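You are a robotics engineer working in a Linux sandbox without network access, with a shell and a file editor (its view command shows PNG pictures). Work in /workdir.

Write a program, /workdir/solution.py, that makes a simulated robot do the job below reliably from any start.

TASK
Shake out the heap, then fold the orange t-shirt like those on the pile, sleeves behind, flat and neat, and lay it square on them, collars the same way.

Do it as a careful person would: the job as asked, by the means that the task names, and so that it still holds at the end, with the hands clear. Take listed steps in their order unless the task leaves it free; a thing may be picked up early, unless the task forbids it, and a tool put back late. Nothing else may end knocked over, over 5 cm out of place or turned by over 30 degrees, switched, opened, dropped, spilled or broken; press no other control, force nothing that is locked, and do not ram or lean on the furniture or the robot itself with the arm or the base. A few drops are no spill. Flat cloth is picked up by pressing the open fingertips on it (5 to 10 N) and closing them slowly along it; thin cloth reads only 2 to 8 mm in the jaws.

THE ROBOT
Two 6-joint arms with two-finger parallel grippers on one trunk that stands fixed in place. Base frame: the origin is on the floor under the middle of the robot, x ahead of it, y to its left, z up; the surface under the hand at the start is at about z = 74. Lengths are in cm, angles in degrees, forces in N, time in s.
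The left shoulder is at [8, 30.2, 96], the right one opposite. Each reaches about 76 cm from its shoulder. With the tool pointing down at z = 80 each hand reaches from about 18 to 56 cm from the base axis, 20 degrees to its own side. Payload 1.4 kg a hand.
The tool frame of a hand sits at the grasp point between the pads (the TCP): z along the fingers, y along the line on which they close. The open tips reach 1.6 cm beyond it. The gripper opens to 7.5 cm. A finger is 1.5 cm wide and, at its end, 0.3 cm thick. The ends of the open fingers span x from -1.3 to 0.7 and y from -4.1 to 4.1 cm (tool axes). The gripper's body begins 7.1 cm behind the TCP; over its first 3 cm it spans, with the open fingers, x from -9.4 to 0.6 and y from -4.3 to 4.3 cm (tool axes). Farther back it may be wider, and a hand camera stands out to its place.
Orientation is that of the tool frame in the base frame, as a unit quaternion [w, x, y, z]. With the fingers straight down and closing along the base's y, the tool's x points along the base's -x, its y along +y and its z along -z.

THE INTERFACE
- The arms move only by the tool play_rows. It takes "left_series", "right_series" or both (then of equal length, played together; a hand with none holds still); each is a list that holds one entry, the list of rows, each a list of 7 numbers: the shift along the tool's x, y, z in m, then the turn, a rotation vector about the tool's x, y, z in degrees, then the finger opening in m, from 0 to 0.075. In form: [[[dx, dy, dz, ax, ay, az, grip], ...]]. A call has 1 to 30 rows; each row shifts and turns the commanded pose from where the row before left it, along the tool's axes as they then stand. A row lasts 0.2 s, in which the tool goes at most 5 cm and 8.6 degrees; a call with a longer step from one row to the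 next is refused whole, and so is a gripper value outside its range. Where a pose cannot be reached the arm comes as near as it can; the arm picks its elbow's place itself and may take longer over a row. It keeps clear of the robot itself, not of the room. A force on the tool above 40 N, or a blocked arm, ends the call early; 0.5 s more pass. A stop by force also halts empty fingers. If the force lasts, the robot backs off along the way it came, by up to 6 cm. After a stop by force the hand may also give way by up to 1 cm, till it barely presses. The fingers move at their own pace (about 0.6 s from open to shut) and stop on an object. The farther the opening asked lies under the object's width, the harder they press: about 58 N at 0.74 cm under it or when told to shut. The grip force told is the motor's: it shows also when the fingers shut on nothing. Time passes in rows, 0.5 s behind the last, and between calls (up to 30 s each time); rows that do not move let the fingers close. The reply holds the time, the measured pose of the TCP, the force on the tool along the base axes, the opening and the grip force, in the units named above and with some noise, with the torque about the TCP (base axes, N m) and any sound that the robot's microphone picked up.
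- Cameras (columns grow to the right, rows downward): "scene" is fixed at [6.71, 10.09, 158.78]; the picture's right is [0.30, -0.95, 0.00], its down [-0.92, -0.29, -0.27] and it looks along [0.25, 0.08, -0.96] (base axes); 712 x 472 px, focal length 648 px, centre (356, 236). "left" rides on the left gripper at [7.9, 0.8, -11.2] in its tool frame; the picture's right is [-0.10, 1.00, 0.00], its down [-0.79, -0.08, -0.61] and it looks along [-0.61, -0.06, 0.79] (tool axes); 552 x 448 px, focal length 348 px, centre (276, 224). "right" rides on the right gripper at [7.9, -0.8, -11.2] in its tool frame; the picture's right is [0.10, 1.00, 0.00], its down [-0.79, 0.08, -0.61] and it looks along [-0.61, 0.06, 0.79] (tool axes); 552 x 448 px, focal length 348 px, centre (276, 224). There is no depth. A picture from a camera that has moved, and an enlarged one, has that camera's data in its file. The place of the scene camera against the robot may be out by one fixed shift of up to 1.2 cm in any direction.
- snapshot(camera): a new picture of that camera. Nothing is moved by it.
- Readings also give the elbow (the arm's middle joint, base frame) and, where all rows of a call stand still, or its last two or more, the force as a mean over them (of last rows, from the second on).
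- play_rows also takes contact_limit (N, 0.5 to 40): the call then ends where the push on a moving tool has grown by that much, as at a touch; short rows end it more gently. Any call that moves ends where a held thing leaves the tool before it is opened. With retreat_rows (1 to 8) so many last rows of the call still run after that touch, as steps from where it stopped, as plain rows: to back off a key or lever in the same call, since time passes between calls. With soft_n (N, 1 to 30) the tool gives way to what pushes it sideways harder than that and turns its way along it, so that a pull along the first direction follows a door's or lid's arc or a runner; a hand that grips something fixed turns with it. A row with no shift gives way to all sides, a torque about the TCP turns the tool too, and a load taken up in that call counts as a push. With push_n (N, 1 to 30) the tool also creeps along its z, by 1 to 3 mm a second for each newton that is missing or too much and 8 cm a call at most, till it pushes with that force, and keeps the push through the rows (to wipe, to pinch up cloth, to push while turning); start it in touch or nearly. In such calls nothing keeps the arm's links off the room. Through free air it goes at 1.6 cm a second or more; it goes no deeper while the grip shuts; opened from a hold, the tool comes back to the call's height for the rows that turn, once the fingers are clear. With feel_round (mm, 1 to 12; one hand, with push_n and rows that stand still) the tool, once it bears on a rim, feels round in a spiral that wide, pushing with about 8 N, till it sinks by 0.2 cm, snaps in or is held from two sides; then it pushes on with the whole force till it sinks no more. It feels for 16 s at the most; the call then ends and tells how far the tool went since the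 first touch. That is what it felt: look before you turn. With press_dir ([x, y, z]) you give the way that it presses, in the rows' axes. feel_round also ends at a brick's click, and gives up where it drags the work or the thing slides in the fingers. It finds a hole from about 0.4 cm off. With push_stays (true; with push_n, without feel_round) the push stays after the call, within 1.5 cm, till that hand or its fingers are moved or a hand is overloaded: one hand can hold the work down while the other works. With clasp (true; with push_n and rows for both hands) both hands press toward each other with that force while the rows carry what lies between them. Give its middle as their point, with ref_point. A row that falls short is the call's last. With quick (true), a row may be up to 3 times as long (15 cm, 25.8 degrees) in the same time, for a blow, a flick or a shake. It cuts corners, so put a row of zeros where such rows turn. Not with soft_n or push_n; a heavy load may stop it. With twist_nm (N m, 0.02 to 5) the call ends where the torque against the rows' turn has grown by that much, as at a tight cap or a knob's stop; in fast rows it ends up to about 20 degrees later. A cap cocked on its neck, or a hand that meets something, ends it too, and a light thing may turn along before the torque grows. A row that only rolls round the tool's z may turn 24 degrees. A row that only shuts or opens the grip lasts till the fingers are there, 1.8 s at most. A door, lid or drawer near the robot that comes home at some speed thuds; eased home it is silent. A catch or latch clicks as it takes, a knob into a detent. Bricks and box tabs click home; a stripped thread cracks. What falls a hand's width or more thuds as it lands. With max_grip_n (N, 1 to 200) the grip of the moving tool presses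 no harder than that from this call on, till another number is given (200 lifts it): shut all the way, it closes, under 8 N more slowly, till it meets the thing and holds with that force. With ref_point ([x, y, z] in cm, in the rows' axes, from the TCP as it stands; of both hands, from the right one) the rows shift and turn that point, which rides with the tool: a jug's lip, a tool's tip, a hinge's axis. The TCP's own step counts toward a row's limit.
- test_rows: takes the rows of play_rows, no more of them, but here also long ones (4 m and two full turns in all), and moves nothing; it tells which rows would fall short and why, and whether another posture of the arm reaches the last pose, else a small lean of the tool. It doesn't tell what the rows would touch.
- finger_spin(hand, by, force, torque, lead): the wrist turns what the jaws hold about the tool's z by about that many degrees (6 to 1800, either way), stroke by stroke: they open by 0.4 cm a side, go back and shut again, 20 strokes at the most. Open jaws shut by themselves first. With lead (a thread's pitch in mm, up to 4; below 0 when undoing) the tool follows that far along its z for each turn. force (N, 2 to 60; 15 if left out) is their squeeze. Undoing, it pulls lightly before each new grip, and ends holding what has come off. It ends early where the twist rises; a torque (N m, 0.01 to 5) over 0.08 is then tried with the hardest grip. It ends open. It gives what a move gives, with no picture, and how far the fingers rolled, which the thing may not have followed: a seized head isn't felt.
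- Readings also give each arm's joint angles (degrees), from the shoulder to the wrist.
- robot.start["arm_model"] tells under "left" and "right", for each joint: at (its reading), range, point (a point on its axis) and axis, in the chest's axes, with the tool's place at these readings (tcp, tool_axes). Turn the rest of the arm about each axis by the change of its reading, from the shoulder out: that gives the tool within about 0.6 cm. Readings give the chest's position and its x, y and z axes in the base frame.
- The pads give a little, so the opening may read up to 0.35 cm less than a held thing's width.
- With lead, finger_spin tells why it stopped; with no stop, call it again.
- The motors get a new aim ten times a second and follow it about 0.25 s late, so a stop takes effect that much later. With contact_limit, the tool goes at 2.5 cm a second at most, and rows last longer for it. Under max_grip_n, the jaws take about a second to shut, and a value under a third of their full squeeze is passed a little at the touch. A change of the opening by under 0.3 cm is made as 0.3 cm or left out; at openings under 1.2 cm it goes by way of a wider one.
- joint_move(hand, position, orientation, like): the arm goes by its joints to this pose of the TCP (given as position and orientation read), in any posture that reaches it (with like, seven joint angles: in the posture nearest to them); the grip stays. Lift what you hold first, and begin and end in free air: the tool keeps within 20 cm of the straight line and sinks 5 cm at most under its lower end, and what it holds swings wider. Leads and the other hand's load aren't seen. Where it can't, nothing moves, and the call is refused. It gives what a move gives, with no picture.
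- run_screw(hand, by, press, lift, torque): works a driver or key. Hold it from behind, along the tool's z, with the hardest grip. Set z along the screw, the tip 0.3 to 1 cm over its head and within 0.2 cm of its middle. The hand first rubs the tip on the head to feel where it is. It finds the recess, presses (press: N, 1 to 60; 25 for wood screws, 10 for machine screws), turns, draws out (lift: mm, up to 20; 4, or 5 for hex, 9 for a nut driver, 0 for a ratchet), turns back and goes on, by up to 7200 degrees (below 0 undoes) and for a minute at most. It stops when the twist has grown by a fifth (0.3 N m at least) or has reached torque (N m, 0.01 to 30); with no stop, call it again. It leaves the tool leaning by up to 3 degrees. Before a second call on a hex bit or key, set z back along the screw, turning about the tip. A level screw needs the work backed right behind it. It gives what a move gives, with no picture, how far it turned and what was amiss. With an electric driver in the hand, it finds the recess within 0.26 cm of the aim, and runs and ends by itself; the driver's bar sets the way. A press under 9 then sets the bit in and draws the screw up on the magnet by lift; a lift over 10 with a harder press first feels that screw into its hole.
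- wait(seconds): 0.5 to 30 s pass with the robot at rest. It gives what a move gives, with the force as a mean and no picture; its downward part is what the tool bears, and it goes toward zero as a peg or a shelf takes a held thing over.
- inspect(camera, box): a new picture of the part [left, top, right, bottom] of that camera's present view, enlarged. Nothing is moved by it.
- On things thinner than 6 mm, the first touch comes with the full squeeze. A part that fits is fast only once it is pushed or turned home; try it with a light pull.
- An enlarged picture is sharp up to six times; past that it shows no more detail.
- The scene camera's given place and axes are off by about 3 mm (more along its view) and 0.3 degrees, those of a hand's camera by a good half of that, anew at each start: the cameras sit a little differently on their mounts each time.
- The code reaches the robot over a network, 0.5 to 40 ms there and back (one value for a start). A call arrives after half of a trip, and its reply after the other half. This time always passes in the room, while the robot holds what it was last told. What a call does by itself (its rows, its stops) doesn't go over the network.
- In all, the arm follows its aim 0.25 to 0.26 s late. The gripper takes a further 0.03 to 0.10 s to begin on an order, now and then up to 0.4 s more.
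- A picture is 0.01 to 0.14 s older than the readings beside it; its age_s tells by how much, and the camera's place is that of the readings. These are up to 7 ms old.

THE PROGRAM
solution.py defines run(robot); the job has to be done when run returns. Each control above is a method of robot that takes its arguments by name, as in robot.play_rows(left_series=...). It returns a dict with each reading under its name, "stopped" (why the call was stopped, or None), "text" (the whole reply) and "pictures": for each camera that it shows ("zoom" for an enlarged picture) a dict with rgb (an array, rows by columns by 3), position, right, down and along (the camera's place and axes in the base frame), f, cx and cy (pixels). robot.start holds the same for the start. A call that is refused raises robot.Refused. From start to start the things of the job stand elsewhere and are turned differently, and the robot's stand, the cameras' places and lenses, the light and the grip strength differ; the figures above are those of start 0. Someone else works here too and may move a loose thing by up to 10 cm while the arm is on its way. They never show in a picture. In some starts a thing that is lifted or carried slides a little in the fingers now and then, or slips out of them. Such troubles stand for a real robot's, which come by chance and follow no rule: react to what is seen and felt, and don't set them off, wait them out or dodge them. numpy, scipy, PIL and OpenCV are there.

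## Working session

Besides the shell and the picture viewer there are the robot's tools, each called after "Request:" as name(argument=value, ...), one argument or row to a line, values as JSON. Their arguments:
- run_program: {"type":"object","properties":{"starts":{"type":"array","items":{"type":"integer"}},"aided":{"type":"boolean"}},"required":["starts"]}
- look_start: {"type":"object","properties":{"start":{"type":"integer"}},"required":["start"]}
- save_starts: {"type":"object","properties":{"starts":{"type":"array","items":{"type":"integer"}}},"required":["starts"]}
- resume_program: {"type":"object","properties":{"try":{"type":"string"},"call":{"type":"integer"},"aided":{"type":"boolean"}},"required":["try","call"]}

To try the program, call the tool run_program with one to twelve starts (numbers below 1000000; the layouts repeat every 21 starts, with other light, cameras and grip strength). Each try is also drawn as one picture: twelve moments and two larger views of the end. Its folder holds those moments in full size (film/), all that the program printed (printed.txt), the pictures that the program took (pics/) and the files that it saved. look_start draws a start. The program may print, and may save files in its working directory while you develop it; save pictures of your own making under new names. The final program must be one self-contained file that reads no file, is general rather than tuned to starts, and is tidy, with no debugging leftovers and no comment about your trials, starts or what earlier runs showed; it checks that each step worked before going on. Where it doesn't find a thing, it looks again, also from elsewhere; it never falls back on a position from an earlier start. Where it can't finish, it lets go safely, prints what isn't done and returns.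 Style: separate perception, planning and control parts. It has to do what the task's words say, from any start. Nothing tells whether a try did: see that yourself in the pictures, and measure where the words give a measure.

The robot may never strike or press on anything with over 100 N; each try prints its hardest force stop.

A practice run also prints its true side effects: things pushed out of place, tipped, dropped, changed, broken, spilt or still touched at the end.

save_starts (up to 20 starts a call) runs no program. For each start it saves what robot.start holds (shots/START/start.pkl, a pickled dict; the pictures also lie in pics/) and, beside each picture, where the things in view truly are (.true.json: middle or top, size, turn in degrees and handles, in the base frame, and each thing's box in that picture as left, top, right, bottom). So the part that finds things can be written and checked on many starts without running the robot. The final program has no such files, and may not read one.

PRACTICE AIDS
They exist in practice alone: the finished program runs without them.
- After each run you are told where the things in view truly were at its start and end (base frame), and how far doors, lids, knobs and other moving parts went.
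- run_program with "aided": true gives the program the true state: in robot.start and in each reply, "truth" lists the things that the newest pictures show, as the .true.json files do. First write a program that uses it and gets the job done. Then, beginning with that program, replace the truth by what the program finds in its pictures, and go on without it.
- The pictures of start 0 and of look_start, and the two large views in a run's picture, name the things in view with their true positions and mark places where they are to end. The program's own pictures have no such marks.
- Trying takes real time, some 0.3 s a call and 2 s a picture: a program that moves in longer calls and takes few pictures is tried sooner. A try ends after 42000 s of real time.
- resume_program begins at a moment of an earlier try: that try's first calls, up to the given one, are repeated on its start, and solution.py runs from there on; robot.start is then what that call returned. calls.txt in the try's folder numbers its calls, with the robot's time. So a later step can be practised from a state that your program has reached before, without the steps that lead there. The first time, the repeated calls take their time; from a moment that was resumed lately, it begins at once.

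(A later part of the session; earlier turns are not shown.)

```bash
cd /workdir; cat src/f_task.py
```

```text
# ------------------------------------------------------------------ the job

TIME_ALLOWED = 1500.0  # after this the shirt is not shaken out anew
TIME_FOR_A_GO = 400.0
MIDDLE = 16.0  # the y along which the shirt is spread out
FARTHEST_EDGE = 29.0  # the table has to begin nearer than this
FARTHEST_LEFT = 64.0  # for the left hand, when it lays the shirt away from the robot
BENCH = Place(vec(36.6, 34.9), -38.0)  # where it lies between its two folds
DOT_TO_FOLD = 16.3
DOT_TO_COLLAR = 20.3
DOT_ON_PILE = vec(-2.9, 0.0)
LAY_DRIFT = vec(0.2, -0.4, 0.5)  # how far the shirt lands shifted and turned from where it is aimed
PACKET_TOP = PILE_TOP + 3.0
SIDE_HOLDS = {LEFT: vec(1.5, -14.1), RIGHT: vec(26.6, -13.0)}  # where the hands take the side fold, from the cross fold's middle
SIDE_MIDDLE = sum(SIDE_HOLDS.values()) / 2
# Ways of the hands, as (distance along the lay, height[, forward tilt[, turn[, shift to the left]]]).
WHIP = [(45.5, 143.5), (34.5, 144.5), (30.5, 149.5), (42.5, 146.5), (53.5, 137.5), (66.5, 135.5), (61.5, 145), (62.5, 143),
        (62.5, 128.5), (57, 117), (48.5, 106), (40, 96)]
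CROSS_LAY = [(37.5, 108.5), (30, 103.5), (2, 81, 15), (-1, 77.3, 25)]
SIDE_LAY_STARTS = [(-10, 126), (-10, 123), (-7, 123), (-4, 123), (-1, 122)]
SIDE_DRAG = [(5, 107.2, 0, 0, -1.5), (26, 103.7, 0, -9.5, -1.2), (13, 105.2, 0, -1, -1.6)]
SIDE_LAY = [(-9.3, 86, 20), (-12.3, 82.2, 30)]
PATS = [(7, -11), (-16, -10.5), (-16, 10.5)]  # where on the pile the folds tend to stand up


class Job:
    def __init__(self, robot):
        self.arms = Arms(robot)
        self.eyes = Eyes(robot, self.arms)
        self.pile = self.home = self.edge = None
        self.pile_moved, self.on_pile, self.top_dot = False, False, DOT_ON_PILE

    # ---- looking and pinching

    def doubts(self, outline, place, size):
        """The parts of an outline's rim, on a rectangle of the table, beyond which the cloth may go on unseen."""
        rim = outline.rim[~outline.by_table]
        rim = rim[(place.outside(rim, size) < 0) & (rim[:, 0] > self.edge + 2.5) & (rim[:, 1] < TABLE_LEFT)
                  & (self.pile.outside(rim, BOARD_SIZE) > 5)]
        return rim if len(rim) * CELL > 3 else rim[:0]

    def survey(self, place, size, sides=SIDES, height=TABLE + 0.6):
        """The shirt's outline; these free hands look at what the fixed camera misses of it on a rectangle."""
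        self.arms.park(sides)
        views, spots = self.eyes.look("scene"), np.clip(place.grid(size, 10), (self.edge + 1, -np.inf), (np.inf, TABLE_LEFT))
        for side in sides:
            with suppress(Trouble):
                outline = Outline(views, self.pile, height)
                if not len(self.doubts(outline, place, size)) and unseen(views, spots).mean() < 0.9:
                    return outline
            closer = self.eyes.look_at(side, spots, unseen(views, spots))
            error = hand_error(closer[0], views, place.origin, 34)
            note("aligned", side, *error)
            views = views + [view.moved(*error) for view in closer]
        return Outline(views, self.pile, height)

    def find_print(self, views, near, height, side):
        """The disc on a shirt's chest: as these views show it, else as this hand sees it from just above."""
        dot = find_dot(views, near, height)
        return find_dot(self.eyes.look_down(side, at_height(near, height)), near, height) if dot is None else dot

    def pinch(self, pinches, views, opening=0.045):
        """Pinch places found in these views, each hand steered by its own camera.

        Too thin a grip is tried again, wider and deeper inside; then with the hand rocked, in case only one finger bears on the cloth.
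        """
        self.arms.park([side for side in SIDES if side not in pinches and not self.arms.holds(side)])
        for rock in (0, 0, 4, -4):
            pinches = {side: pinch._replace(spot=np.maximum(pinch.spot, (self.edge + 1.5, -np.inf))) for side, pinch in pinches.items()}
            poses, steered = plan_pinches(pinches, self.arms.command, self.pile), {}
            self.arms.hover(poses, opening)
            for side, pinch in pinches.items():
                _, shift = hand_error(self.eyes.glance(side), views, pinch.spot, 13)
                note("hover", side, pinch, shift)
                steered[side] = pinch._replace(spot=pinch.spot - shift * min(1, 2.5 / (norm(shift) + 1e-6)), yaw=yaw_of(poses[side][1]))
            poses = plan_pinches(steered, self.arms.command, self.pile)
            try:
                self.arms.press_and_close({side: (point, frame @ turn(0, rock)) for side, (point, frame) in poses.items()})
            except Trouble:
                self.arms.let_go(pinches)
                self.arms.park(pinches)
                continue
            pinches = {side: pinch._replace(spot=pinch.spot + pinch.deeper, deeper=pinch.deeper / 2, thickness=0.0,
                                            height=pinch.height - 0.3 * (self.arms.borne(side) < 4))
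                       for side, pinch in pinches.items() if not self.arms.holds(side) or self.arms.gap(side) < pinch.thickness}
            if not pinches:
                return
            self.arms.let_go(pinches)
            opening = 0.07
        raise Trouble("the fingers caught no cloth")

    # ---- the pile

    def fit_pile(self, guess):
        """Look over the pile, and again from elsewhere as long as it isn't seen well; gives its place and the views."""
        self.arms.park()
        views = self.eyes.look("scene")
        searched = [guess or Place(shoulder(RIGHT)[:2] + 40 * towards(heading), 0.0) for heading in (-5, -55, 40)]
        place = searched.pop(0)
        for look in range(6):
            spots = place.grid(FOLDED_SIZE + 4, 7)
            views += self.eyes.look_at(RIGHT, spots, unseen(views, spots))
            pile, quality = find_pile(views, guess, search=not guess or look > 0)
            note("pile", pile, quality)
            if quality > 0.5 - 0.025 * look:
                return pile, views
            place = pile if quality > 0.25 and look % 2 == 0 or not searched else searched.pop(0)
        raise Trouble("the pile was not found")

    def take_stock(self):
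        """Find the table's near edge and the pile; its rim leaves four ways open for the collars, and its print tells which it is."""
        self.arms.park()
        self.edge = near_edge(self.eyes.look("scene"))
        if self.edge > FARTHEST_EDGE:
            raise Trouble("too little of the table lies within reach of both hands")
        pile, views = self.fit_pile(None)
        views += self.eyes.look_down(RIGHT, at_height(pile.origin - 7 * towards(heading_of(RIGHT, pile.origin)), PILE_TOP + 4))
        printed = read_print(views, pile.origin)
        note("print", pile, printed)
        if printed and abs(wrap(printed.heading - pile.heading)) > 45:
            pile, _ = self.fit_pile(printed.moved(*-DOT_ON_PILE))
        self.pile = pile

    def find_top_dot(self, pile, views):
        """The disc on the pile's top shirt; a hand's view from afar is too rough for this."""
        return self.find_print([view for view in views if view.hand is None], pile.spot(*DOT_ON_PILE),
                               PACKET_TOP if self.on_pile else PILE_TOP, RIGHT)

    def locate_pile(self, guess):
        """Find the pile's heading by its rim and its exact place by the disc on top."""
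        self.pile, views = self.fit_pile(guess)
        dot = self.find_top_dot(self.pile, views)
        note("top dot", None if dot is None else self.pile.local(dot))
        if dot is not None and norm(self.pile.local(dot) - self.top_dot) < 4.5:
            self.pile = Place(dot, self.pile.heading).moved(*-self.top_dot)

    def move_pile(self, misfit, bench=None):
        """Slide the pile about as long as that makes its place fit better; gives the misfit that is left."""
        idle, stuck = 0, []
        for _ in range(5):
            before, push = self.pile, plan_push(self.pile, misfit, bench, stuck)
            if push is None or idle > 1:
                break
            expected = Place(*after_push(before.origin, before.heading, push))
            note("push", push, expected, misfit(*expected))
            try:
                self.arms.push_pile(before, push)
            except Trouble as trouble:
                note("TROUBLE push", trouble)
                expected = before
                stuck.append(push)
            self.locate_pile(expected)
            idle += norm(self.pile.origin - before.origin) < 0.2 * norm(expected.origin - before.origin) + 0.4
        return misfit(*self.pile)

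    def restore_pile(self):
        """Slide the pile back to where it stood."""
        if self.pile_moved:
            self.locate_pile(self.pile)
            self.move_pile(lambda origin, heading: displacement(origin, heading, self.home))
            self.pile_moved = norm(self.pile.origin - self.home.origin) > 4.3

    def clear_pile(self):
        """Take a badly laid shirt off the pile."""
        if self.on_pile:
            self.arms.park()
            self.on_pile, self.top_dot = False, DOT_ON_PILE
            self.pinch({RIGHT: Pinch(self.pile.spot(-10, 4), 4 * self.pile.axes[0], self.pile.heading + 90, height=PILE_TOP)},
                       self.eyes.look("scene"))
            self.arms.carry(way(RIGHT, at_height(self.pile.spot(-10, 4), 132)))
            self.put_down()

    # ---- shaking out

    def take_tips(self, outline, tips):
        """Pinch the cloth just inside a point of its rim, with each hand named."""
        inward = {side: outline.inward(tip) for side, tip in tips.items()}
        self.pinch({side: Pinch(tip + 2.2 * inward[side], 1.8 * inward[side], bearing(inward[side])) for side, tip in tips.items()},
                   outline.views)

    def pick_up(self):
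        """Take the shirt by its rim, wherever that is within easy reach; gives the hand that holds it."""
        self.arms.park()
        try:
            outline = Outline(self.eyes.look("scene"), self.pile, TABLE + 1.5)
        except Trouble:
            outline = self.survey(Place(vec(48, MIDDLE), 0.0), (50, 64), height=TABLE + 1.5)
        costs = {side: np.maximum(radius_of(side, outline.rim) - 48, 0) + 2 * np.maximum(self.edge + 11 - outline.rim[:, 0], 0)
                 + 3 * np.maximum(8 - self.pile.outside(outline.rim, BOARD_SIZE), 0) + 0.1 * norm(outline.rim - vec(38, 0))
                 + 5 * ~outline.by_table + 3 * (side == LEFT) for side in SIDES}
        side = min(SIDES, key=lambda side: costs[side].min())
        self.take_tips(outline, {side: outline.rim[costs[side].argmin()]})
        return side

    def leave_to(self, keeper):
        """Leave the shirt to one hand, and take the other away."""
        other = OTHER[keeper]
        if self.arms.holds(other):
            self.arms.carry({**way(keeper, vec(36, 10 + 8 * SIGN[keeper], 112)), **way(other, vec(38, 10 + 22 * SIGN[other], 104))}, speed=6)
        self.arms.let_go([other])
        self.arms.park([other])

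    def shake(self, side):
        """Shake the shirt out as it hangs from one hand."""
        now, top = self.arms.command[side][0], vec(36, 10 - 4 * SIGN[side], 146)
        self.arms.carry(way(side, now + np.clip(128 - now[2], 0, 15) * UP, top), speed=8)
        self.arms.whip(way(side, top - 9 * UP, top, top - 9 * UP, top, top))

    def take_tail(self, holder, length):
        """Shake the shirt, trail it over the table and take its lowest point with the other hand."""
        taker, trail = OTHER[holder], Place(vec(max(35, self.edge + 13), 8), 78 * SIGN[holder])
        self.shake(holder)
        for _ in range(3):
            reach = min(40, length - 18)
            self.arms.carry(way(holder, at_height(trail.spot(-12), min(146, TABLE + length + 12)),
                                at_height(trail.spot(reach), TABLE + max(15, length - reach - 6))), speed=6)
            outline = self.survey(trail.moved(-12), (30, 26), [taker])
            tip = outline.tip(-trail.axes[0])
            note("tail", tip)
            if radius_of(taker, tip) < PINCH_REACH - 2 and self.pile.outside(tip, BOARD_SIZE) > 4:
                return self.take_tips(outline, {taker: tip})
            length = np.clip(length - trail.local(tip)[0], 35, 90)
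        raise Trouble("the shirt's end did not come within reach")

    def hang(self):
        """Lift the shirt between the hands and stretch it; gives its ridge."""
        place, ridge = Place(vec(32, MIDDLE), 0.0), Ridge(np.clip(self.arms.span() - 3, 32, 58) / 2)
        self.arms.carry(ridge.way(place, [(3, 112), (0, 138)]), speed=6)
        return self.arms.tauten(ridge, place, 138)

    def lay_away(self, ridge, middle):
        """Lay the hanging shirt down with its lowest edge toward the robot, still holding it; gives how it hung."""
        place, ridge = Place(vec(max(31, self.edge + 9), middle), 0.0), ridge.wider(-0.8)
        far, depth = 69 - place.origin[0], np.interp(2 * ridge.half, (45, 60, 70, 75), (66, 58, 51, 46))
        for allowed in (13, 21):
            self.arms.carry(ridge.way(place, [(-1, min(146, TABLE + depth + 9))]), rest=3)
            self.arms.carry(ridge.way(place, [(1, TABLE + depth), (far - 3, TABLE + max(10, depth - 0.9 * (far - 4))), (far, 84)]))
            try:
                outline = Outline(self.eyes.look("scene"), self.pile)
                landed = place.local(outline.tip(vec(-1, 0)))[0]
            except Trouble:
                landed = 28
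            note("landed", landed)
            if -7 < landed < allowed:
                return Drape(outline, place.spot(depth), self.arms.span())
            depth = np.clip(depth - landed + 2, 24, 66)
        raise Trouble("the shirt's lower edge did not come within reach")

    def take_hem(self, drape):
        """Let go of the laid shirt's shoulders and pinch both ends of its hem."""
        self.arms.let_go()
        outline = self.survey(Place(drape.spot(vec(4, 0)), 0.0), (24, 62))
        corners = outline.hem()
        if not corners:
            raise Trouble("the hem does not lie straight")
        place = Place(np.mean(corners, 0), bearing(corners[0] - corners[1]) - 90)
        self.pinch({side: Pinch(corner + vec(2.0, -1.5 * SIGN[side]) @ place.axes, vec(1.4, -1.4 * SIGN[side]) @ place.axes,
                                place.heading + 90, 40, place.heading) for side, corner in zip(SIDES, corners)}, outline.views)

    def take_sleeve(self, drape, side):
        """Let go of the laid shirt with this hand and pinch the tip of its sleeve."""
        spot, root = drape.spot(SLEEVE_TIPS[side] - [(0, 0), (1, 5 * SIGN[side])])
        self.arms.let_go([side])
        outline = self.survey(Place(spot, 0.0), (14, 14), [side])
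        self.take_tips(outline, {side: outline.tip(unit(spot - root), spot)})

    def move_on(self, ridge, middle):
        """Lay the shirt down and take its hem if it hung by the shoulders, else a sleeve; gives the hands that did, if any."""
        for relaid in (False, True):
            drape = self.lay_away(ridge, middle)
            side, corners = (RIGHT, HEM_ENDS) if drape.by_shoulders else (next_sleeve(drape), SLEEVE_TIPS)
            if side is None:
                return ()
            shift = shift_for_pinch(side, drape.spot(corners[side]), self.pile)
            note("sleeve", side, drape.spot(corners[side]), shift)
            if abs(shift) < 3 or relaid:
                break
            middle = min(middle + shift + 2 * np.sign(shift), FARTHEST_LEFT - ridge.half)
        if drape.by_shoulders:
            self.take_hem(drape)
            return SIDES
        self.take_sleeve(drape, side)
        return (side,)

    def find_hem(self):
        """Shake the shirt out, go on to both sleeves and from there to both ends of the hem; gives that ridge."""
        failures, grips = 0, [(LEFT,)]
        while self.arms.clock() < TIME_ALLOWED and failures < 10:
            holders = self.arms.holders()
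            try:
                if not holders:
                    first = self.pick_up()
                    self.take_tail(first, 60)
                    self.leave_to(OTHER[first])
                elif len(holders) == 1:
                    self.take_tail(holders[0], 76)
                    grips = [(OTHER[holders[0]],)]
                else:
                    ridge, newest = self.hang(), grips[-1]
                    if newest == SIDES and -10 < 2 * ridge.half - HEM_WIDTH < 1.5:
                        return ridge
                    promising = newest != SIDES and 2 * ridge.half > HEM_WIDTH and len(grips) < 5
                    # At first a sleeve tends to lie far to the right, by the pile.
                    grips.append(self.move_on(ridge, MIDDLE + (8 if len(grips) == 1 else 3)) if promising else ())
                    if not grips[-1]:
                        self.leave_to(newest[0])
            except Trouble as trouble:
                note("TROUBLE hem", trouble)
                failures, holders = failures + 1, self.arms.holders()
                if holders and failures % 2:
                    self.leave_to(holders[0])
                else:
                    self.put_down()
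        raise Trouble("the hem was not found")

    def fling(self, ridge):
        """Whip the shirt out by its hem and let it land flat, collar away; gives the place of its hem."""
        place, hem = Place(vec(0, MIDDLE), 0.0), max(24, self.edge + 1)
        self.arms.carry(ridge.wider(0.6).way(place, [(57.5, 147)]), rest=3)
        self.arms.whip(ridge.wider(0.6).way(place, WHIP))
        self.arms.carry(ridge.way(place, [(hem + 3, 80), (hem, 77.3)]), speed=3.5)
        self.arms.let_go()
        return place.moved(hem - 1.5)

    def spread(self):
        """Get the shirt to lie flat and face up; gives the line along which to fold it across, its width and the views."""
        for _ in range(6):
            ridge = self.find_hem()
            try:
                place = self.fling(ridge)
                outline = self.survey(place.moved(26), (52, 54))
                body, width = outline.body(place)
                dot = self.find_print(outline.views, body.spot(44), TABLE + 0.4, LEFT)
                note("spread", body, width, None if dot is None else body.local(dot))
                if width and dot is not None and (np.abs(body.local(dot) - (HEM_TO_DOT + 1.5, 0)) < (6.5, 4.5)).all():
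                    # Shade beside the shirt can pass for cloth; the print tells on which side.
                    (u, v), spare = body.local(dot), max(0, width - HEM_WIDTH - 0.8) / 2
                    line = body.moved(min(u, HEM_TO_DOT + 0.6) - DOT_TO_FOLD, np.clip(v, -spare, spare))
                    return line, width - 2 * spare, outline.views
                # The left hand ends up with the corner that it starts from, so the right one turns the shirt over.
                sign = -1 if dot is None else 1
                self.take_tips(outline, {LEFT: outline.tip(unit(vec(-1, sign)), place.spot(0, ridge.half * sign))})
            except Trouble as trouble:
                note("TROUBLE spread", trouble)
                self.put_down()
        raise Trouble("the shirt would not lie flat")

    # ---- folding

    def fold_across(self, line, width, views):
        """Lift the shirt by its side seams on this line, and lay it on the bench with its lower half underneath."""
        self.pinch({side: Pinch(line.spot(0, (width / 2 - 2.2) * sign), -0.5 * sign * line.axes[1], line.heading, 30, line.heading + 80)
                    for side, sign in SIGN.items()}, views)
        ridge = self.arms.ridge(line.heading)
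        taut = ridge.wider(2.8 + 0.6 * max(0, HEM_WIDTH - width))
        note("ridge", ridge)
        self.arms.carry(ridge.wider(-1).way(line, [(0, 84), (2, 104)]))
        self.arms.carry(ridge.wider(-1).way(BENCH, [(26, 116)]))
        self.arms.carry(taut.way(BENCH, [(39, 112)]), speed=2.5, rest=2)
        self.arms.carry(taut.way(BENCH, CROSS_LAY), speed=3.5)
        self.arms.let_go()

    def locate_top(self, fussy=False):
        """If the shirt lies well on the bench: its frame at the middle of the fold, how much too long it is, and the views."""
        outline = self.survey(BENCH.moved(14, -4), (44, 44))
        fold, length, right, left = outline.top_half(BENCH)
        dot = self.find_print(outline.views, fold.spot(DOT_TO_FOLD), TABLE + 0.8, LEFT)
        if dot is None:
            raise Trouble("the print does not show on the folded shirt")
        heading = knit_heading(outline.views[0], Place(dot, fold.heading), TABLE + 0.8) or fold.heading
        u, v = fold.local(dot)
        note("half", fold, length, right - v, left - v, heading, u, v)
        top, longer = Place(dot, heading).moved(-u), u + DOT_TO_COLLAR - FOLDED_SIZE[0]
        if (abs(longer) > 2.4 or abs(length - FOLDED_SIZE[0]) > 4 or abs(heading - fold.heading) > 6
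                or min(v - right, left - v) < FOLDED_SIZE[1] / 2 + 3):
            raise Trouble("the fold across is not neat")
        if fussy and length - u < DOT_TO_COLLAR - 1.25:
            raise Trouble("the collar has flopped over")
        note("sleeve out", outline.sides(top, np.arange(12, 29, 4))[0])
        if fussy and outline.sides(top, np.arange(12, 29, 4))[0].min() > -25.5:
            raise Trouble("a sleeve lies where the side fold is to be pinched")
        return top, longer, outline.views

    def take_side_line(self, top, views):
        """Pinch all layers at both ends of the line along which the right side is to be folded, and lift them."""
        # Beyond the right hand the fold follows its jaws, so they point a little toward the collar.
        self.pinch({side: Pinch(top.spot(*SIDE_HOLDS[side]), deeper * top.axes[0], top.heading + closing, slack, top.heading, thickness=least)
                    for side, deeper, closing, slack, least in ((LEFT, 0.3, 90, 25, 0.25), (RIGHT, -1.0, 100, 8, 0.45))}, views, 0.07)
        line = top.moved(*SIDE_MIDDLE, 90)
        ridge = self.arms.ridge(line.heading)
        note("ridge", ridge)
        self.arms.carry(ridge.wider(-0.5).way(line, [(0, 84), (4, 100), (6, 124)]), speed=3.5)
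        return ridge

    def lay_error(self):
        """How far the laid shirt is shifted and turned on the pile, if the fixed camera shows its print."""
        views, wanted = self.eyes.look("scene"), self.pile.spot(*self.top_dot)
        dot = find_dot(views, wanted, PACKET_TOP)
        if dot is None:
            return np.zeros(3)
        heading = knit_heading(views[0], Place(dot, self.pile.heading), PACKET_TOP) or self.pile.heading
        return vec(*self.pile.local(dot) - self.top_dot, heading - self.pile.heading)

    def lay_on_pile(self, top, longer, views):
        """Lay the shirt on the pile, to the left and back, so that both sides end up behind it; lay it anew till it is square."""
        ridge = self.take_side_line(top, views)
        half = (FOLDED_SIZE[0] + longer) / 2
        aim = self.pile.moved(*vec(SIDE_MIDDLE[0] - half, 0, 0) - LAY_DRIFT)
        self.arms.carry(ridge.way(aim.moved(angle=90), [(6, 127)]), speed=3.5)
        taut = ridge.wider(3.5)
        self.on_pile, self.top_dot = True, vec(half - DOT_TO_COLLAR, 0)
        # A fold that is laid again comes out wider, so the shirt is then dragged less far.
        for tries_left, short in ((2, 0.0), (1, 1.3), (0, 1.8)):
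            place = aim.moved(angle=90)
            self.arms.carry(taut.way(place, [taut.within_reach(place, SIDE_LAY_STARTS)]), speed=2.5, rest=3)
            self.arms.carry(taut.way(place, [(u - short, *rest) for u, *rest in SIDE_DRAG] + SIDE_LAY), speed=2.5)
            error = self.lay_error()
            note("laid", error)
            if not tries_left or (np.abs(error) < (1.8, 1.8, 8.5)).all():
                break
            aim = aim.moved(*-vec(0.8, 0.6, 0.5) * np.clip(error, (-4, -4, -10), (4, 4, 10)))
            self.arms.carry(ridge.wider(2).way(place, [SIDE_LAY[0], (3, 104), (2, 122)]), speed=4)
        self.arms.let_go()

    def pat_down(self):
        """Press the laid shirt's folds flat."""
        self.arms.park([LEFT])
        for u, v in PATS:
            touch = Pinch(self.pile.spot(u, v), None, self.pile.heading + 90, 15, height=PILE_TOP - 0.6)
            self.arms.pat(RIGHT, *plan_pinches({RIGHT: touch}, self.arms.command, self.pile)[RIGHT])

    def check_packet(self, slack):
        """Make sure that the shirt lies square on the pile, print up, with nothing hanging over."""
        self.arms.park()
        fixed, spots = self.eyes.look("scene"), self.pile.grid(FOLDED_SIZE + 6, 7)
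        closer = self.eyes.look_at(RIGHT, spots, unseen(fixed, spots))
        dot, wanted = self.find_top_dot(self.pile, fixed), self.top_dot
        self.top_dot = vec(np.inf, 0) if dot is None else self.pile.local(dot)
        faults = vec(*np.abs(self.top_dot - wanted), overhang(fixed, self.pile), overhang(closer, fit_pile(closer, self.pile)))
        note("packet", self.top_dot - wanted, faults[2:])
        if (faults > vec(2.2, 2.0, 2.7, 5.0) + slack).any():
            raise Trouble("the shirt does not lie square on the pile")

    def put_down(self):
        """Lay whatever the hands hold in the middle of the table, and let it go."""
        holders, place = self.arms.holders(), Place(vec(44, MIDDLE + 10), 0.0)
        try:
            if len(holders) == 1:
                self.leave_to(holders[0])
            if holders:
                self.on_pile, self.top_dot = False, DOT_ON_PILE
                ways = Ridge(13).way(place, [(0, 132), (0, 86)])
                self.arms.carry({side: ways[side] for side in holders})
        finally:
            self.arms.let_go()
            self.arms.park()

    def time_for_a_go(self):
        return self.arms.clock() < TIME_ALLOWED - TIME_FOR_A_GO

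    def fold(self, slack):
        """One go at folding the shirt and laying it on the pile; the slack widens what passes as square."""
        if self.pile is None:
            self.take_stock()
        self.put_down()
        self.clear_pile()
        self.restore_pile()
        self.fold_across(*self.spread())
        top, _, _ = self.locate_top(fussy=slack < 0.5 and self.time_for_a_go())
        self.locate_pile(self.pile)
        self.home, self.pile_moved = self.home or self.pile, True
        if self.move_pile(lambda origin, heading: lay_strain(origin, heading, top), top) > 35:
            raise Trouble("the pile could not be brought within reach of both hands")
        self.lay_on_pile(*self.locate_top())
        self.pat_down()
        self.check_packet(slack)

    def tidy_up(self):
        """Leave the pile where it stood and the hands empty and clear."""
        for step in (self.put_down, self.restore_pile, self.restore_pile, self.arms.park):
            try:
                step()
            except Trouble as trouble:
                print("While tidying up:", trouble)
        if self.pile_moved:
            print("Not done: the pile is not back in its place")


def run(robot):
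    job, done = Job(robot), False
    for slack in (0.0, 0.3, 0.6, 0.8, 1.0):
        try:
            job.fold(slack)
            done = True
        except (Trouble, ValueError, IndexError) as trouble:
            print("This go failed:", trouble)
            note("TROUBLE job", trouble)
        if done or not job.time_for_a_go():
            break
    if not done:
        print("Not done: the shirt does not lie neatly folded on the pile")
    job.tidy_up()
```

View /workdir/tmp/m.png

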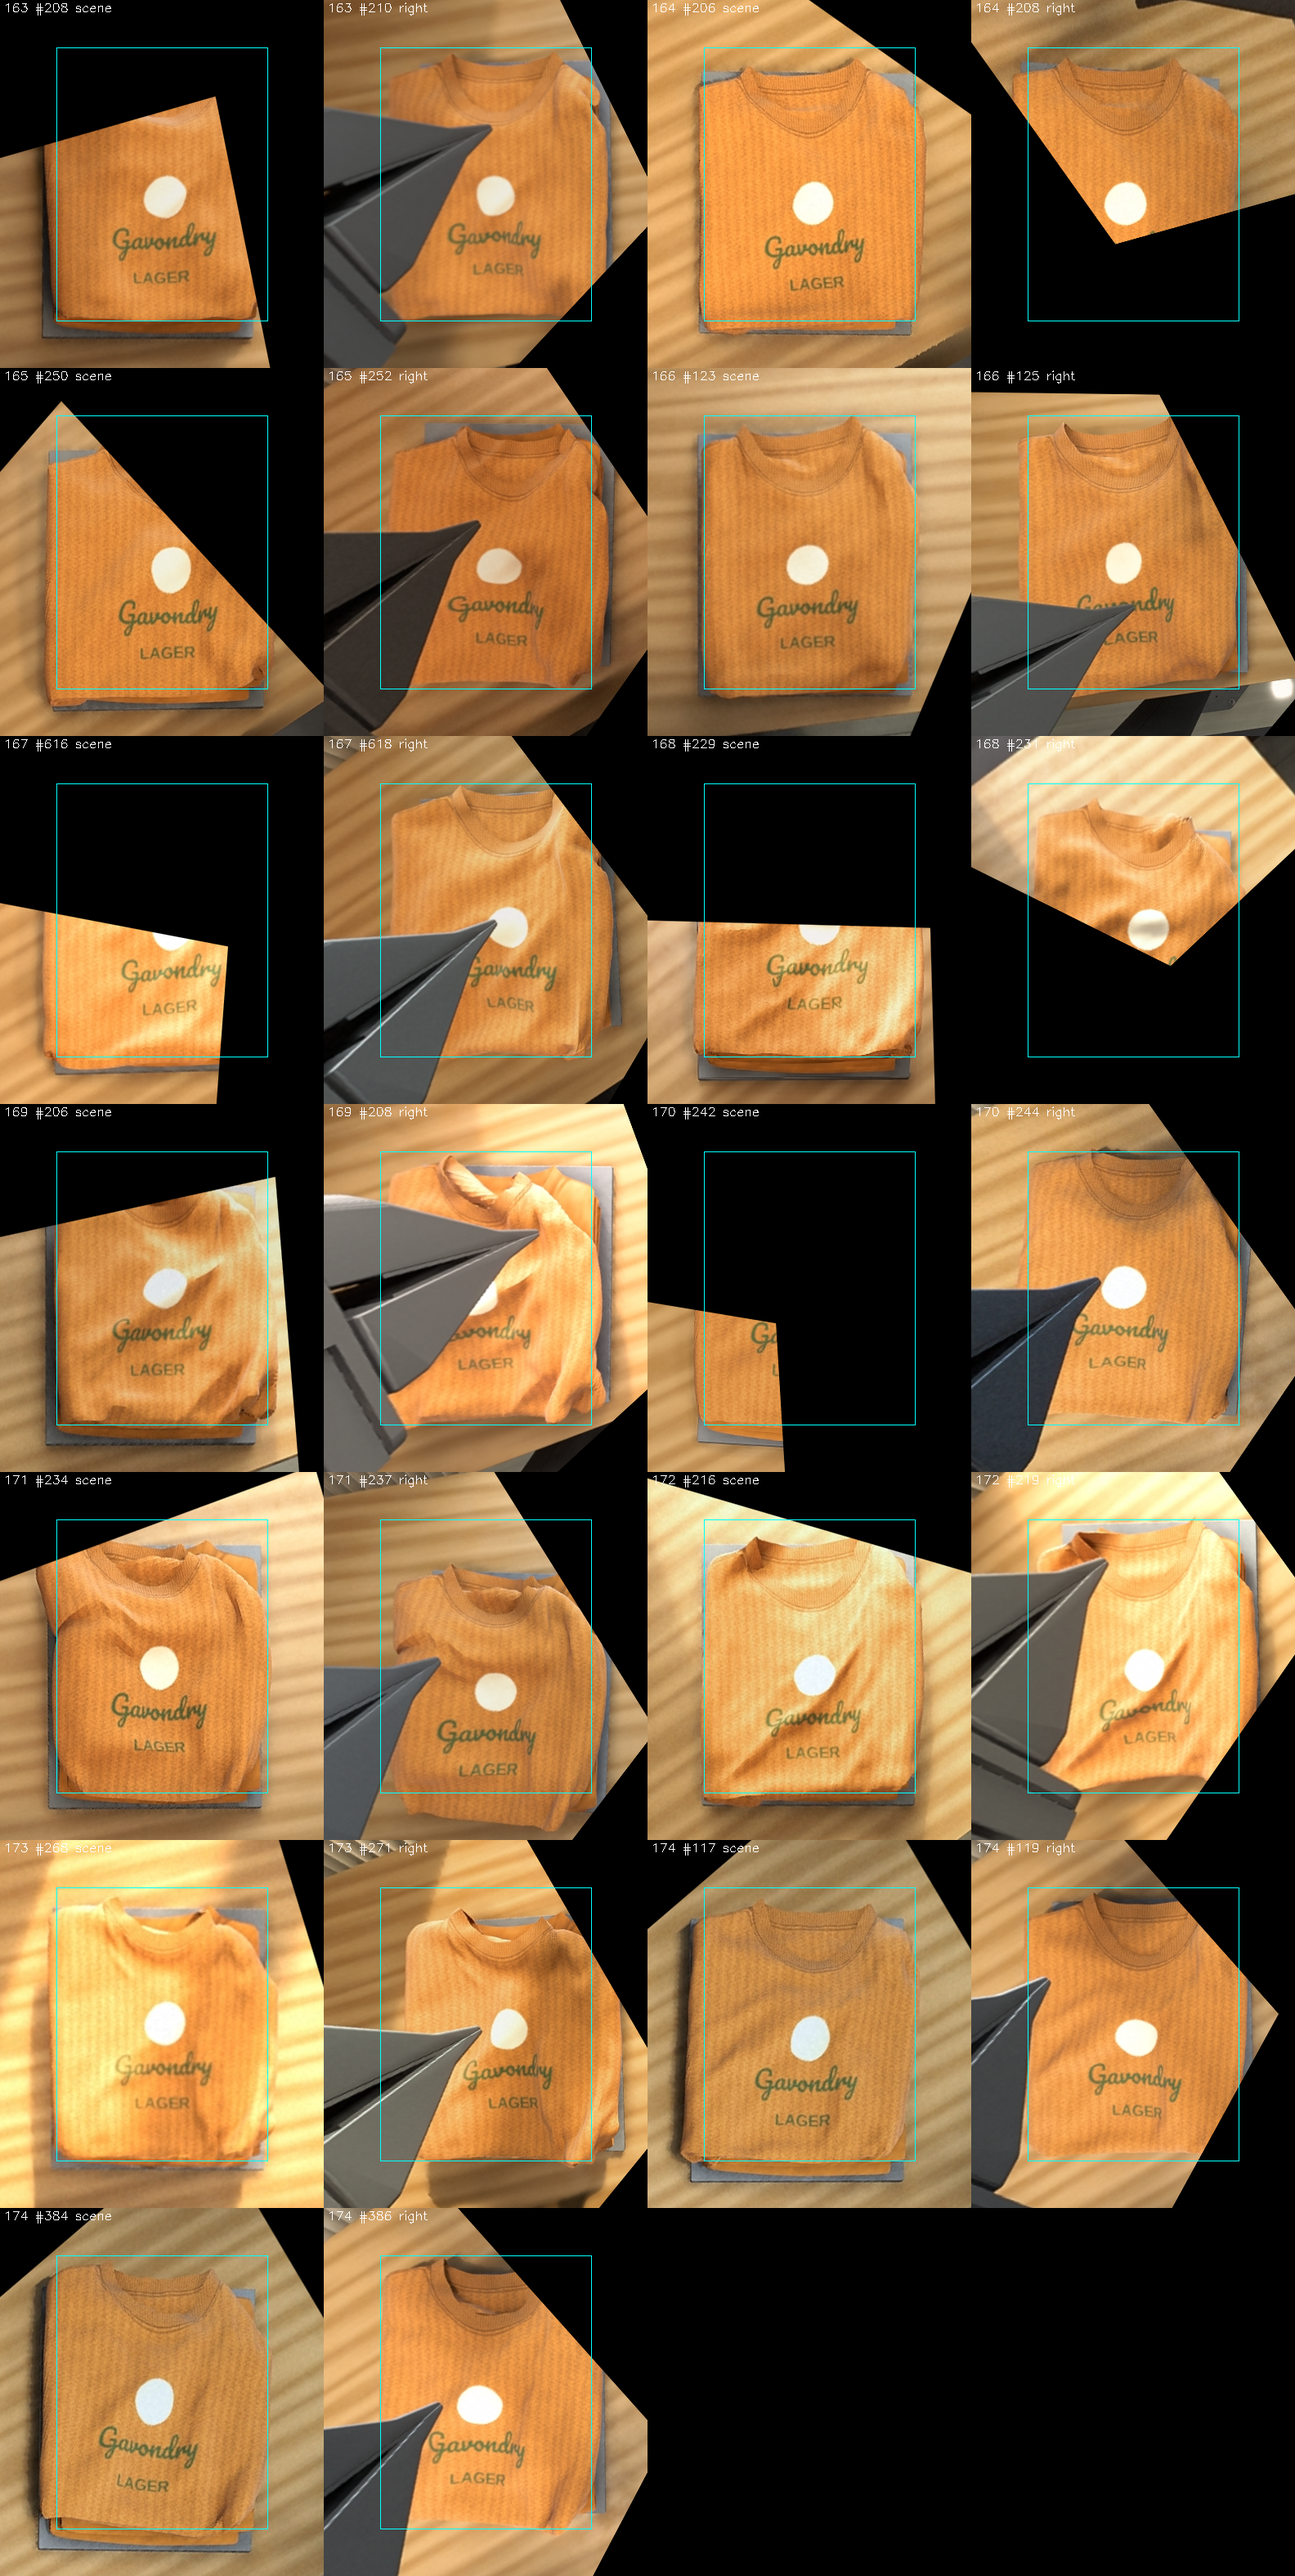

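```bash
cd /workdir; for s in 163 164 165 166 167 168 169 170 171 172 173 174; do echo "== $s"; grep -E "^   (laid|packet|half|TROUBLE|sleeve out|spread|ridge)" runs/062_start$s/log.txt | cut -c1-170; done
```

```text
== 163
   spread (22.1,15.6,1.3) 46.68 None
   spread (21.5,15.1,5.9) 46.94 [46.2 -0.4]
   ridge Ridge(half=np.float64(21.285716894435684), twists=(np.float64(91.65024092413802), np.float64(78.50775131039751)))
   half (35.1,36.1,-39.2) 37.29 -24.61 23.98 -37.7 16.29 0.21
   sleeve out [-30.1 -31.8 -34.6 -30.6 -24.7]
   half (35.1,36.1,-39.2) 37.05 -24.53 23.97 -37.72 16.29 0.21
   sleeve out [-30.1 -31.8 -32.9 -24.9 -22.5]
   ridge Ridge(half=np.float64(12.149612464320162), twists=(np.float64(-114.68572235500173), np.float64(-63.30543881453883)))
   laid [-0.4 -0.3 -4. ]
   packet [-0.2 -0. ] [1.3 0.3]
== 164
   spread (22.6,15.0,1.5) 45.92 None
   spread (21.9,15.2,0.8) 46.91 [47.2 -0.7]
   ridge Ridge(half=np.float64(21.23754616300986), twists=(np.float64(92.86956607032386), np.float64(91.893035810936)))
   half (35.8,35.5,-35.7) 36.82 -23.92 21.4 -35.74 16.15 0.74
   sleeve out [-26.8 -29.  -31.2 -32.3 -25. ]
   half (35.8,35.5,-35.7) 36.63 -24.01 21.4 -35.73 16.15 0.74
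   sleeve out [-26.8 -29.  -31.2 -28.2 -24.7]
   ridge Ridge(half=np.float64(12.485411085643877), twists=(np.float64(-94.73368032142214), np.float64(-55.949173958285)))
   laid [-0.6 -0.7  3. ]
   packet [-0.8 -0.4] [0.9 1. ]
== 165
   spread (21.5,16.0,0.0) 47.4 None
   spread (22.7,15.2,3.1) 45.76 [45.1 -1.8]
   ridge Ridge(half=np.float64(21.288211848635815), twists=(np.float64(90.31557551679799), np.float64(90.13293611531145)))
   half (34.1,36.8,-38.3) 36.58 -23.6 24.56 -40.27 16.5 0.15
   sleeve out [-26.8 -28.7 -30.5 -32.  -25.4]
   half (34.1,36.8,-38.3) 36.37 -23.6 24.56 -40.27 16.5 0.15
   sleeve out [-26.8 -28.7 -30.5 -32.  -25.4]
   ridge Ridge(half=np.float64(11.934030539608603), twists=(np.float64(-117.64242705443318), np.float64(-69.2320080839847)))
   laid [-0.4 -1.7 -3. ]
   packet [-1.1 -1.1] [1.4 0.8]
   TROUBLE push a move ended early: stopped in row 3 (right hand): the force on the tool passed its limit at 40 N (the readings are from after the stop); the commanded po
== 166
   spread (22.1,15.2,1.6) 46.42 [47.3 -0.5]
   ridge Ridge(half=np.float64(21.127817383891365), twists=(np.float64(92.64636410348419), np.float64(91.59835601528596)))
   half (35.2,36.0,-37.4) 37.22 -23.81 23.34 -39.44 16.87 -1.06
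   sleeve out [-25.1 -26.7 -28.5 -29.6 -27.3]
   half (35.2,36.0,-37.5) 37.2 -23.81 23.34 -39.51 16.87 -1.06
   sleeve out [-25.1 -26.5 -27.4 -26.5 -23.9]
   ridge Ridge(half=np.float64(11.780417949130001), twists=(np.float64(-112.60238626221191), np.float64(-71.24320692604316)))
   laid [-0.   0.1  0.5]
   packet [-0.3  0.3] [0.9 1.3]
== 167
   spread (22.2,17.3,2.7) 46.74 None
   spread (22.5,15.2,4.3) 45.84 [46.6 -1.5]
   ridge Ridge(half=np.float64(21.51843335785071), twists=(np.float64(90.87065871134956), np.float64(87.96039438061206)))
   half (34.1,36.8,-41.7) 38.4 -24.02 17.14 -38.66 17.8 1.46
   TROUBLE job the fold across is not neat
   spread (22.5,15.6,-0.3) 46.9 [47.3 -0.3]
   ridge Ridge(half=np.float64(21.617259220321575), twists=(np.float64(93.06764359067478), np.float64(91.7117725544652)))
   half (34.5,36.6,-41.0) 38.53 -24.59 16.79 -40.51 17.76 1.75
   TROUBLE job the fold across is not neat
   spread (22.5,16.0,1.4) 47.43 [46.7  0.1]
   ridge Ridge(half=np.float64(21.804431373809084), twists=(np.float64(93.56118969043172), np.float64(91.11948394083413)))
   half (34.5,36.6,-40.5) 37.44 -24.67 16.96 -37.95 16.95 1.54
   TROUBLE job the fold across is not neat
   spread (22.0,15.8,4.0) 46.81 [45.7  0.1]
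   ridge Ridge(half=np.float64(21.84781051757769), twists=(np.float64(92.11250301455584), np.float64(89.54741394830324)))
   half (34.8,36.3,-38.8) 37.92 -24.42 16.08 -37.34 17.41 2.34
   TROUBLE job the fold across is not neat
   TROUBLE hem the hem does not lie straight
   spread (22.9,16.8,3.2) 47.27 [47.3 -0.5]
   ridge Ridge(half=np.float64(22.412078951298835), twists=(np.float64(93.61046892244502), np.float64(89.06861318454492)))
   half (34.6,36.4,-39.5) 37.96 -23.95 17.53 -40.99 17.81 0.92
   sleeve out [-25.4 -26.9 -28.3 -29.1 -28.8]
   half (34.6,36.4,-39.5) 37.96 -23.95 17.53 -40.99 17.81 0.92
   sleeve out [-25.4 -27.1 -28.3 -29.1 -28.8]
   ridge Ridge(half=np.float64(12.512515165060242), twists=(np.float64(-103.24744059520745), np.float64(-58.485118985456154)))
   laid [0. 0. 0.]
   packet [ 0.3 -2.5] [1.4 1.4]
== 168
   TROUBLE hem the hem does not lie straight
   spread (22.1,16.3,1.0) 46.92 None
   spread (22.5,16.2,-0.6) 46.66 [47.7  0.2]
   ridge Ridge(half=np.float64(21.338139931844673), twists=(np.float64(93.36866795865308), np.float64(91.89035037695749)))
   half (34.8,36.3,-39.9) 38.23 -24.74 23.49 -38.9 17.58 0.95
   sleeve out [-23.8 -24.8 -25.5 -26.5 -27. ]
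   half (34.8,36.3,-39.9) 38.24 -24.69 23.86 -38.95 17.58 0.95
   sleeve out [-23.8 -24.7 -25.5 -26.5 -27. ]
   ridge Ridge(half=np.float64(11.107014738779768), twists=(np.float64(-110.70058779021855), np.float64(-60.02362329480698)))
   laid [0. 0. 0.]
   packet [ 0.1 -1.9] [0.9 0. ]
== 169
   spread (21.0,15.2,4.7) 46.36 None
   spread (21.8,15.9,-0.1) 46.4 [46.7  0. ]
   ridge Ridge(half=np.float64(21.282972669276297), twists=(np.float64(93.26447878974335), np.float64(93.60648520207627)))
   half (34.4,36.6,-40.3) 37.71 -24.79 23.12 -37.33 17.13 1.14
   sleeve out [-23.6 -24.8 -26.1 -27.3 -26.2]
   half (34.4,36.6,-40.2) 37.69 -24.58 23.18 -37.69 17.1 1.08
   sleeve out [-23.7 -24.9 -26.  -27.1 -25.9]
   ridge Ridge(half=np.float64(11.18748771493273), twists=(np.float64(-112.31560684871518), np.float64(-71.18208454467853)))
   laid [ 1.2 -0.3  0. ]
   packet [1.1 0. ] [0.4 0.7]
== 170
   spread (21.6,16.4,0.4) 46.66 None
   TROUBLE hem a corner of the shirt is not where it was put
   spread (21.9,15.9,-1.7) 47.44 [47.3  0.3]
   ridge Ridge(half=np.float64(21.572432254959935), twists=(np.float64(94.00917159163475), np.float64(93.59982297468923)))
   half (35.0,36.1,-38.6) 38.19 -24.71 23.85 -37.12 17.55 0.04
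   sleeve out [-27.3 -27.7 -27.7 -28.1 -28. ]
   half (35.0,36.1,-38.7) 38.19 -24.71 23.83 -37.15 17.55 0.04
   sleeve out [-27.3 -27.7 -27.7 -28.1 -28. ]
   ridge Ridge(half=np.float64(10.966145397352804), twists=(np.float64(-116.80747327991543), np.float64(-63.46442187482528)))
   laid [0. 0. 0.]
   packet [0.5 0.3] [0.9 0.7]
== 171
   spread (21.7,15.4,-0.2) 46.4 [47.2 -0.4]
   ridge Ridge(half=np.float64(21.51432251985178), twists=(np.float64(93.48648017441167), np.float64(92.73580523293487)))
   half (34.9,36.2,-41.9) 34.98 -22.8 23.66 -42.91 12.96 0.79
   TROUBLE job the fold across is not neat
   spread (21.6,16.0,-5.8) 45.69 [49.3 -1.3]
   ridge Ridge(half=np.float64(21.741705870459096), twists=(np.float64(85.54333262031241), np.float64(85.64301596041093)))
   half (34.8,36.3,-42.8) 38.14 -23.4 22.95 -38.81 16.45 1.76
   sleeve out [-25.4 -27.9 -29.3 -30.2 -24.7]
   half (34.8,36.3,-42.7) 37.97 -23.34 22.94 -38.72 16.45 1.76
   sleeve out [-25.2 -27.1 -27.1 -25.2 -23.4]
   ridge Ridge(half=np.float64(11.804962230847838), twists=(np.float64(-121.44876427249564), np.float64(-60.579855363823555)))
   laid [ 2.7 -0.9 -4.5]
   laid [ 0.  -0.4 -3. ]
   packet [-0.1  0.5] [2.6 0.5]
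== 172
   spread (21.0,15.3,2.3) 46.71 None
   spread (21.0,15.1,0.4) 46.91 [46.6 -0. ]
   ridge Ridge(half=np.float64(21.693981199768405), twists=(np.float64(93.80031239669307), np.float64(91.83677588114466)))
   half (35.4,35.8,-38.0) 37.07 -24.07 25.66 -39.53 16.7 0.1
   sleeve out [-30.  -31.5 -34.7 -32.  -25.8]
   half (35.4,35.8,-38.0) 37.26 -24.02 25.5 -39.54 16.7 0.1
   sleeve out [-30.  -31.5 -34.7 -32.1 -25.8]
   ridge Ridge(half=np.float64(11.963478864158146), twists=(np.float64(-110.3370289423847), np.float64(-61.79111771820064)))
   laid [-0.8 -1.   0.5]
   packet [-1.2 -0.7] [0.9 0.7]
== 173
   TROUBLE hem the fingers caught no cloth
   spread (21.3,17.2,-2.9) 46.2 None
   spread (22.3,17.1,0.1) 48.15 [46.   2.6]
   ridge Ridge(half=np.float64(21.73344817767494), twists=(np.float64(85.83157060788983), np.float64(93.31510111739061)))
   half (34.6,36.5,-40.5) 37.85 -24.99 23.92 -36.01 17.35 2.75
   sleeve out [-27.6 -30.4 -29.7 -28.3 -25.7]
   half (34.6,36.5,-40.5) 37.83 -24.99 23.94 -36.04 17.35 2.75
   sleeve out [-27.6 -30.2 -28.8 -27.1 -25.4]
   ridge Ridge(half=np.float64(11.043560873309357), twists=(np.float64(-110.3595990735896), np.float64(-52.28141495785928)))
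   laid [ 1.6 -0.9  0. ]
   packet [ 1.3 -0.4] [3.7 1. ]
   TROUBLE job the shirt does not lie square on the pile
   TROUBLE hem the hem does not lie straight
   spread (22.3,16.6,-3.0) 49.49 [47.1  2.4]
   ridge Ridge(half=np.float64(21.989905384717023), twists=(np.float64(86.77557665716051), np.float64(85.38858833051529)))
   half (35.0,36.2,-39.4) 37.99 -26.25 22.9 -33.94 16.99 3.4
   sleeve out [-28.6 -29.1 -29.5 -30.  -24.8]
   half (34.9,36.2,-39.4) 38.0 -26.17 22.92 -33.91 16.99 3.4
   sleeve out [-28.7 -29.5 -29.2 -28.6 -25.2]
   TROUBLE job the cloth lies out of reach
   spread (22.5,16.5,-6.2) 48.02 [46.2  4.6]
   spread (22.8,16.8,-4.4) 50.06 [47.   3.5]
   ridge Ridge(half=np.float64(21.15430214710766), twists=(np.float64(87.34530251440236), np.float64(86.8306193222902)))
   half (34.9,36.2,-39.5) 37.24 -26.27 22.62 -30.98 16.23 2.93
   TROUBLE job the fold across is not neat
   spread (21.5,17.1,-4.0) 50.32 [46.9  3.6]
   ridge Ridge(half=np.float64(21.57973490028433), twists=(np.float64(88.22688151151732), np.float64(86.91699074028884)))
   half (34.7,36.4,-41.8) 37.16 -26.71 22.27 -34.32 16.16 3.77
   TROUBLE job the fold across is not neat
   spread (22.5,16.3,-3.7) 50.02 [47.   3.4]
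   ridge Ridge(half=np.float64(21.312767719300403), twists=(np.float64(86.77599758683641), np.float64(85.85534710886407)))
   half (34.4,36.6,-40.7) 38.44 -26.32 22.91 -34.68 17.33 3.11
   sleeve out [-27.9 -27.7 -27.4 -29.6 -27.1]
   half (34.4,36.6,-40.7) 38.46 -26.32 22.9 -34.69 17.33 3.11
   sleeve out [-27.7 -27.9 -26.7 -26.5 -25.5]
   TROUBLE job the cloth lies out of reach
== 174
   spread (21.5,15.1,6.0) 46.47 [45.5  0.2]
   ridge Ridge(half=np.float64(21.672494593223334), twists=(np.float64(92.2180691070464), np.float64(88.92172137693473)))
   half (35.8,35.5,-39.6) 36.4 -24.6 24.2 -40.06 16.1 0.81
   sleeve out [-29.5 -30.3 -30.7 -30.8 -26.2]
   half (35.8,35.5,-39.6) 36.42 -24.58 23.59 -40.06 16.02 0.74
   sleeve out [-29.4 -30.4 -30.6 -30.7 -26.1]
   ridge Ridge(half=np.float64(11.272127443377128), twists=(np.float64(-110.81968867889606), np.float64(-60.135924264671104)))
   laid [ 0.3 -0.4  0. ]
   packet [-0.3  0.3] [2.9 0.6]
   TROUBLE job the shirt does not lie square on the pile
   spread (23.3,16.1,-3.3) None None
   spread (22.9,16.3,0.8) 45.17 [46.7 -0. ]
   ridge Ridge(half=np.float64(20.577995376056233), twists=(np.float64(92.65101322159671), np.float64(92.6616255538155)))
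   half (35.4,35.9,-41.9) 37.55 -24.36 23.53 -35.94 17.1 1.81
   sleeve out [-27.1 -27.2 -28.4 -25.2 -23.3]
   half (35.4,35.8,-42.2) 37.53 -24.01 23.69 -36.17 16.73 1.48
   sleeve out [-26.7 -26.8 -28.2 -24.8 -23. ]
   ridge Ridge(half=np.float64(11.308670658595725), twists=(np.float64(-108.54704602750844), np.float64(-64.3223653852533)))
   laid [ 0.3  0.5 -3.5]
   packet [0.1 0.8] [2.4 1.5]
```

```bash
cd /workdir; rm -f tmp/m.png; cat tmp/fb2.py; python3 tmp/fb2.py '062_start*' | tail -30
```

```text
import sys,re; sys.path.insert(0,'/workdir/dev'); sys.path.insert(0,'/workdir/tmp')
from fb import *
ims=[]
for d in sorted(sum((glob.glob(f'/workdir/runs/{p}') for p in sys.argv[1:]),[])):
    run=d.split('/')[-1]; R=run_views(run); last=-99
    for k,r in enumerate(R):
        if 'survey<locate_top' in r['who'] and r['camera']=='scene' and not r['zoom']:
            if 'pile' in R[k-1]['who'] or 'find_top_dot' in R[k-1]['who']: continue
            b=[r]; j=k+1
            while j<len(R) and ('survey' in R[j]['who']) and (R[j]['zoom'] or R[j]['camera']!='scene'): b.append(R[j]); j+=1
            V=[]
            for x in b:
                v=x['load']()
                if x['camera']!='scene':
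                    if not x['zoom']: err=hand_error(v,V,BENCH.spot(14,-4),34)
                    v=v.moved(*err)
                V.append(v)
            try:
                o=Outline(V,pile_of(r)); fold,length,right,left=o.top_half(BENCH); dot=find_dot(V,fold.spot(16.3),74.8)
            except Trouble: continue
            if dot is None: continue
            h=knit_heading(V[0],Place(dot,fold.heading),74.8) or fold.heading; u,v=fold.local(dot); top=Place(dot,h).moved(-u)
            rr=o.sides(top,np.arange(12,29,4.))[0]
            print(run[-3:],r['call'],'len-u %.1f u %.1f v %.1f dh %.1f'%(length-u,u,v,h-fold.heading),rr)
            im=mosaic(b,top,(-3,41),(-36,30),5.5); cv2.putText(im,run[-3:]+' %.1f'%rr.min(),(4,14),0,.5,(255,255,255),1); ims.append(im)
show(ims,5)
163 157 len-u 21.0 u 16.3 v 0.2 dh 1.5 [-30.1 -31.8 -34.6 -30.6 -24.7]
164 161 len-u 20.7 u 16.1 v 0.7 dh 0.0 [-26.8 -29.  -31.2 -32.3 -25. ]
165 180 len-u 20.1 u 16.5 v 0.2 dh -2.0 [-26.8 -28.7 -30.5 -32.  -25.4]
166 82 len-u 20.3 u 16.9 v -1.1 dh -2.0 [-25.1 -26.7 -28.5 -29.6 -27.3]
167 153 len-u 20.6 u 17.8 v 1.5 dh 3.0 [-24.3 -25.7 -26.5 -24.7 -23. ]
167 230 len-u 20.8 u 17.8 v 1.7 dh 0.5 [-28.7 -29.7 -29.6 -28.4 -28.1]
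167 293 len-u 20.5 u 17.0 v 1.5 dh 2.5 [-23.9 -24.8 -26.4 -27.8 -26.2]
167 436 len-u 20.5 u 17.4 v 2.3 dh 1.5 [-28.3 -28.6 -29.7 -29.7 -25.2]
167 572 len-u 20.2 u 17.8 v 0.9 dh -1.5 [-25.4 -26.9 -28.3 -29.1 -28.8]
168 181 len-u 20.6 u 17.6 v 1.0 dh 1.0 [-23.8 -24.8 -25.5 -26.5 -27. ]
169 157 len-u 20.6 u 17.1 v 1.1 dh 3.0 [-23.6 -24.8 -26.1 -27.3 -26.2]
170 197 len-u 20.6 u 17.5 v 0.0 dh 1.5 [-27.3 -27.7 -27.7 -28.1 -28. ]
170 222 len-u 20.6 u 17.5 v 0.0 dh 1.5 [-27.3 -27.7 -27.7 -28.1 -28. ]
171 90 len-u 22.0 u 13.0 v 0.8 dh -1.0 [-25.1 -25.6 -24.5 -23.3 -20.4]
171 180 len-u 21.7 u 16.4 v 1.8 dh 4.0 [-25.4 -27.9 -29.3 -30.2 -24.7]
172 161 len-u 20.4 u 16.7 v 0.1 dh -1.5 [-30.  -31.5 -34.7 -32.  -25.8]
173 222 len-u 20.5 u 17.4 v 2.8 dh 4.5 [-27.6 -30.4 -29.7 -28.3 -25.7]
173 439 len-u 21.0 u 17.0 v 3.4 dh 5.5 [-28.6 -29.1 -29.5 -30.  -24.8]
173 623 len-u 21.0 u 16.2 v 2.9 dh 8.5 [-27.3 -28.7 -29.8 -30.1 -25.8]
173 689 len-u 21.0 u 16.2 v 3.8 dh 7.5 [-26.2 -26.1 -27.3 -28.9 -26.1]
173 754 len-u 21.1 u 17.3 v 3.1 dh 6.0 [-27.9 -27.7 -27.4 -29.6 -27.1]
174 70 len-u 20.3 u 16.1 v 0.8 dh -0.5 [-29.5 -30.3 -30.7 -30.8 -26.2]
```

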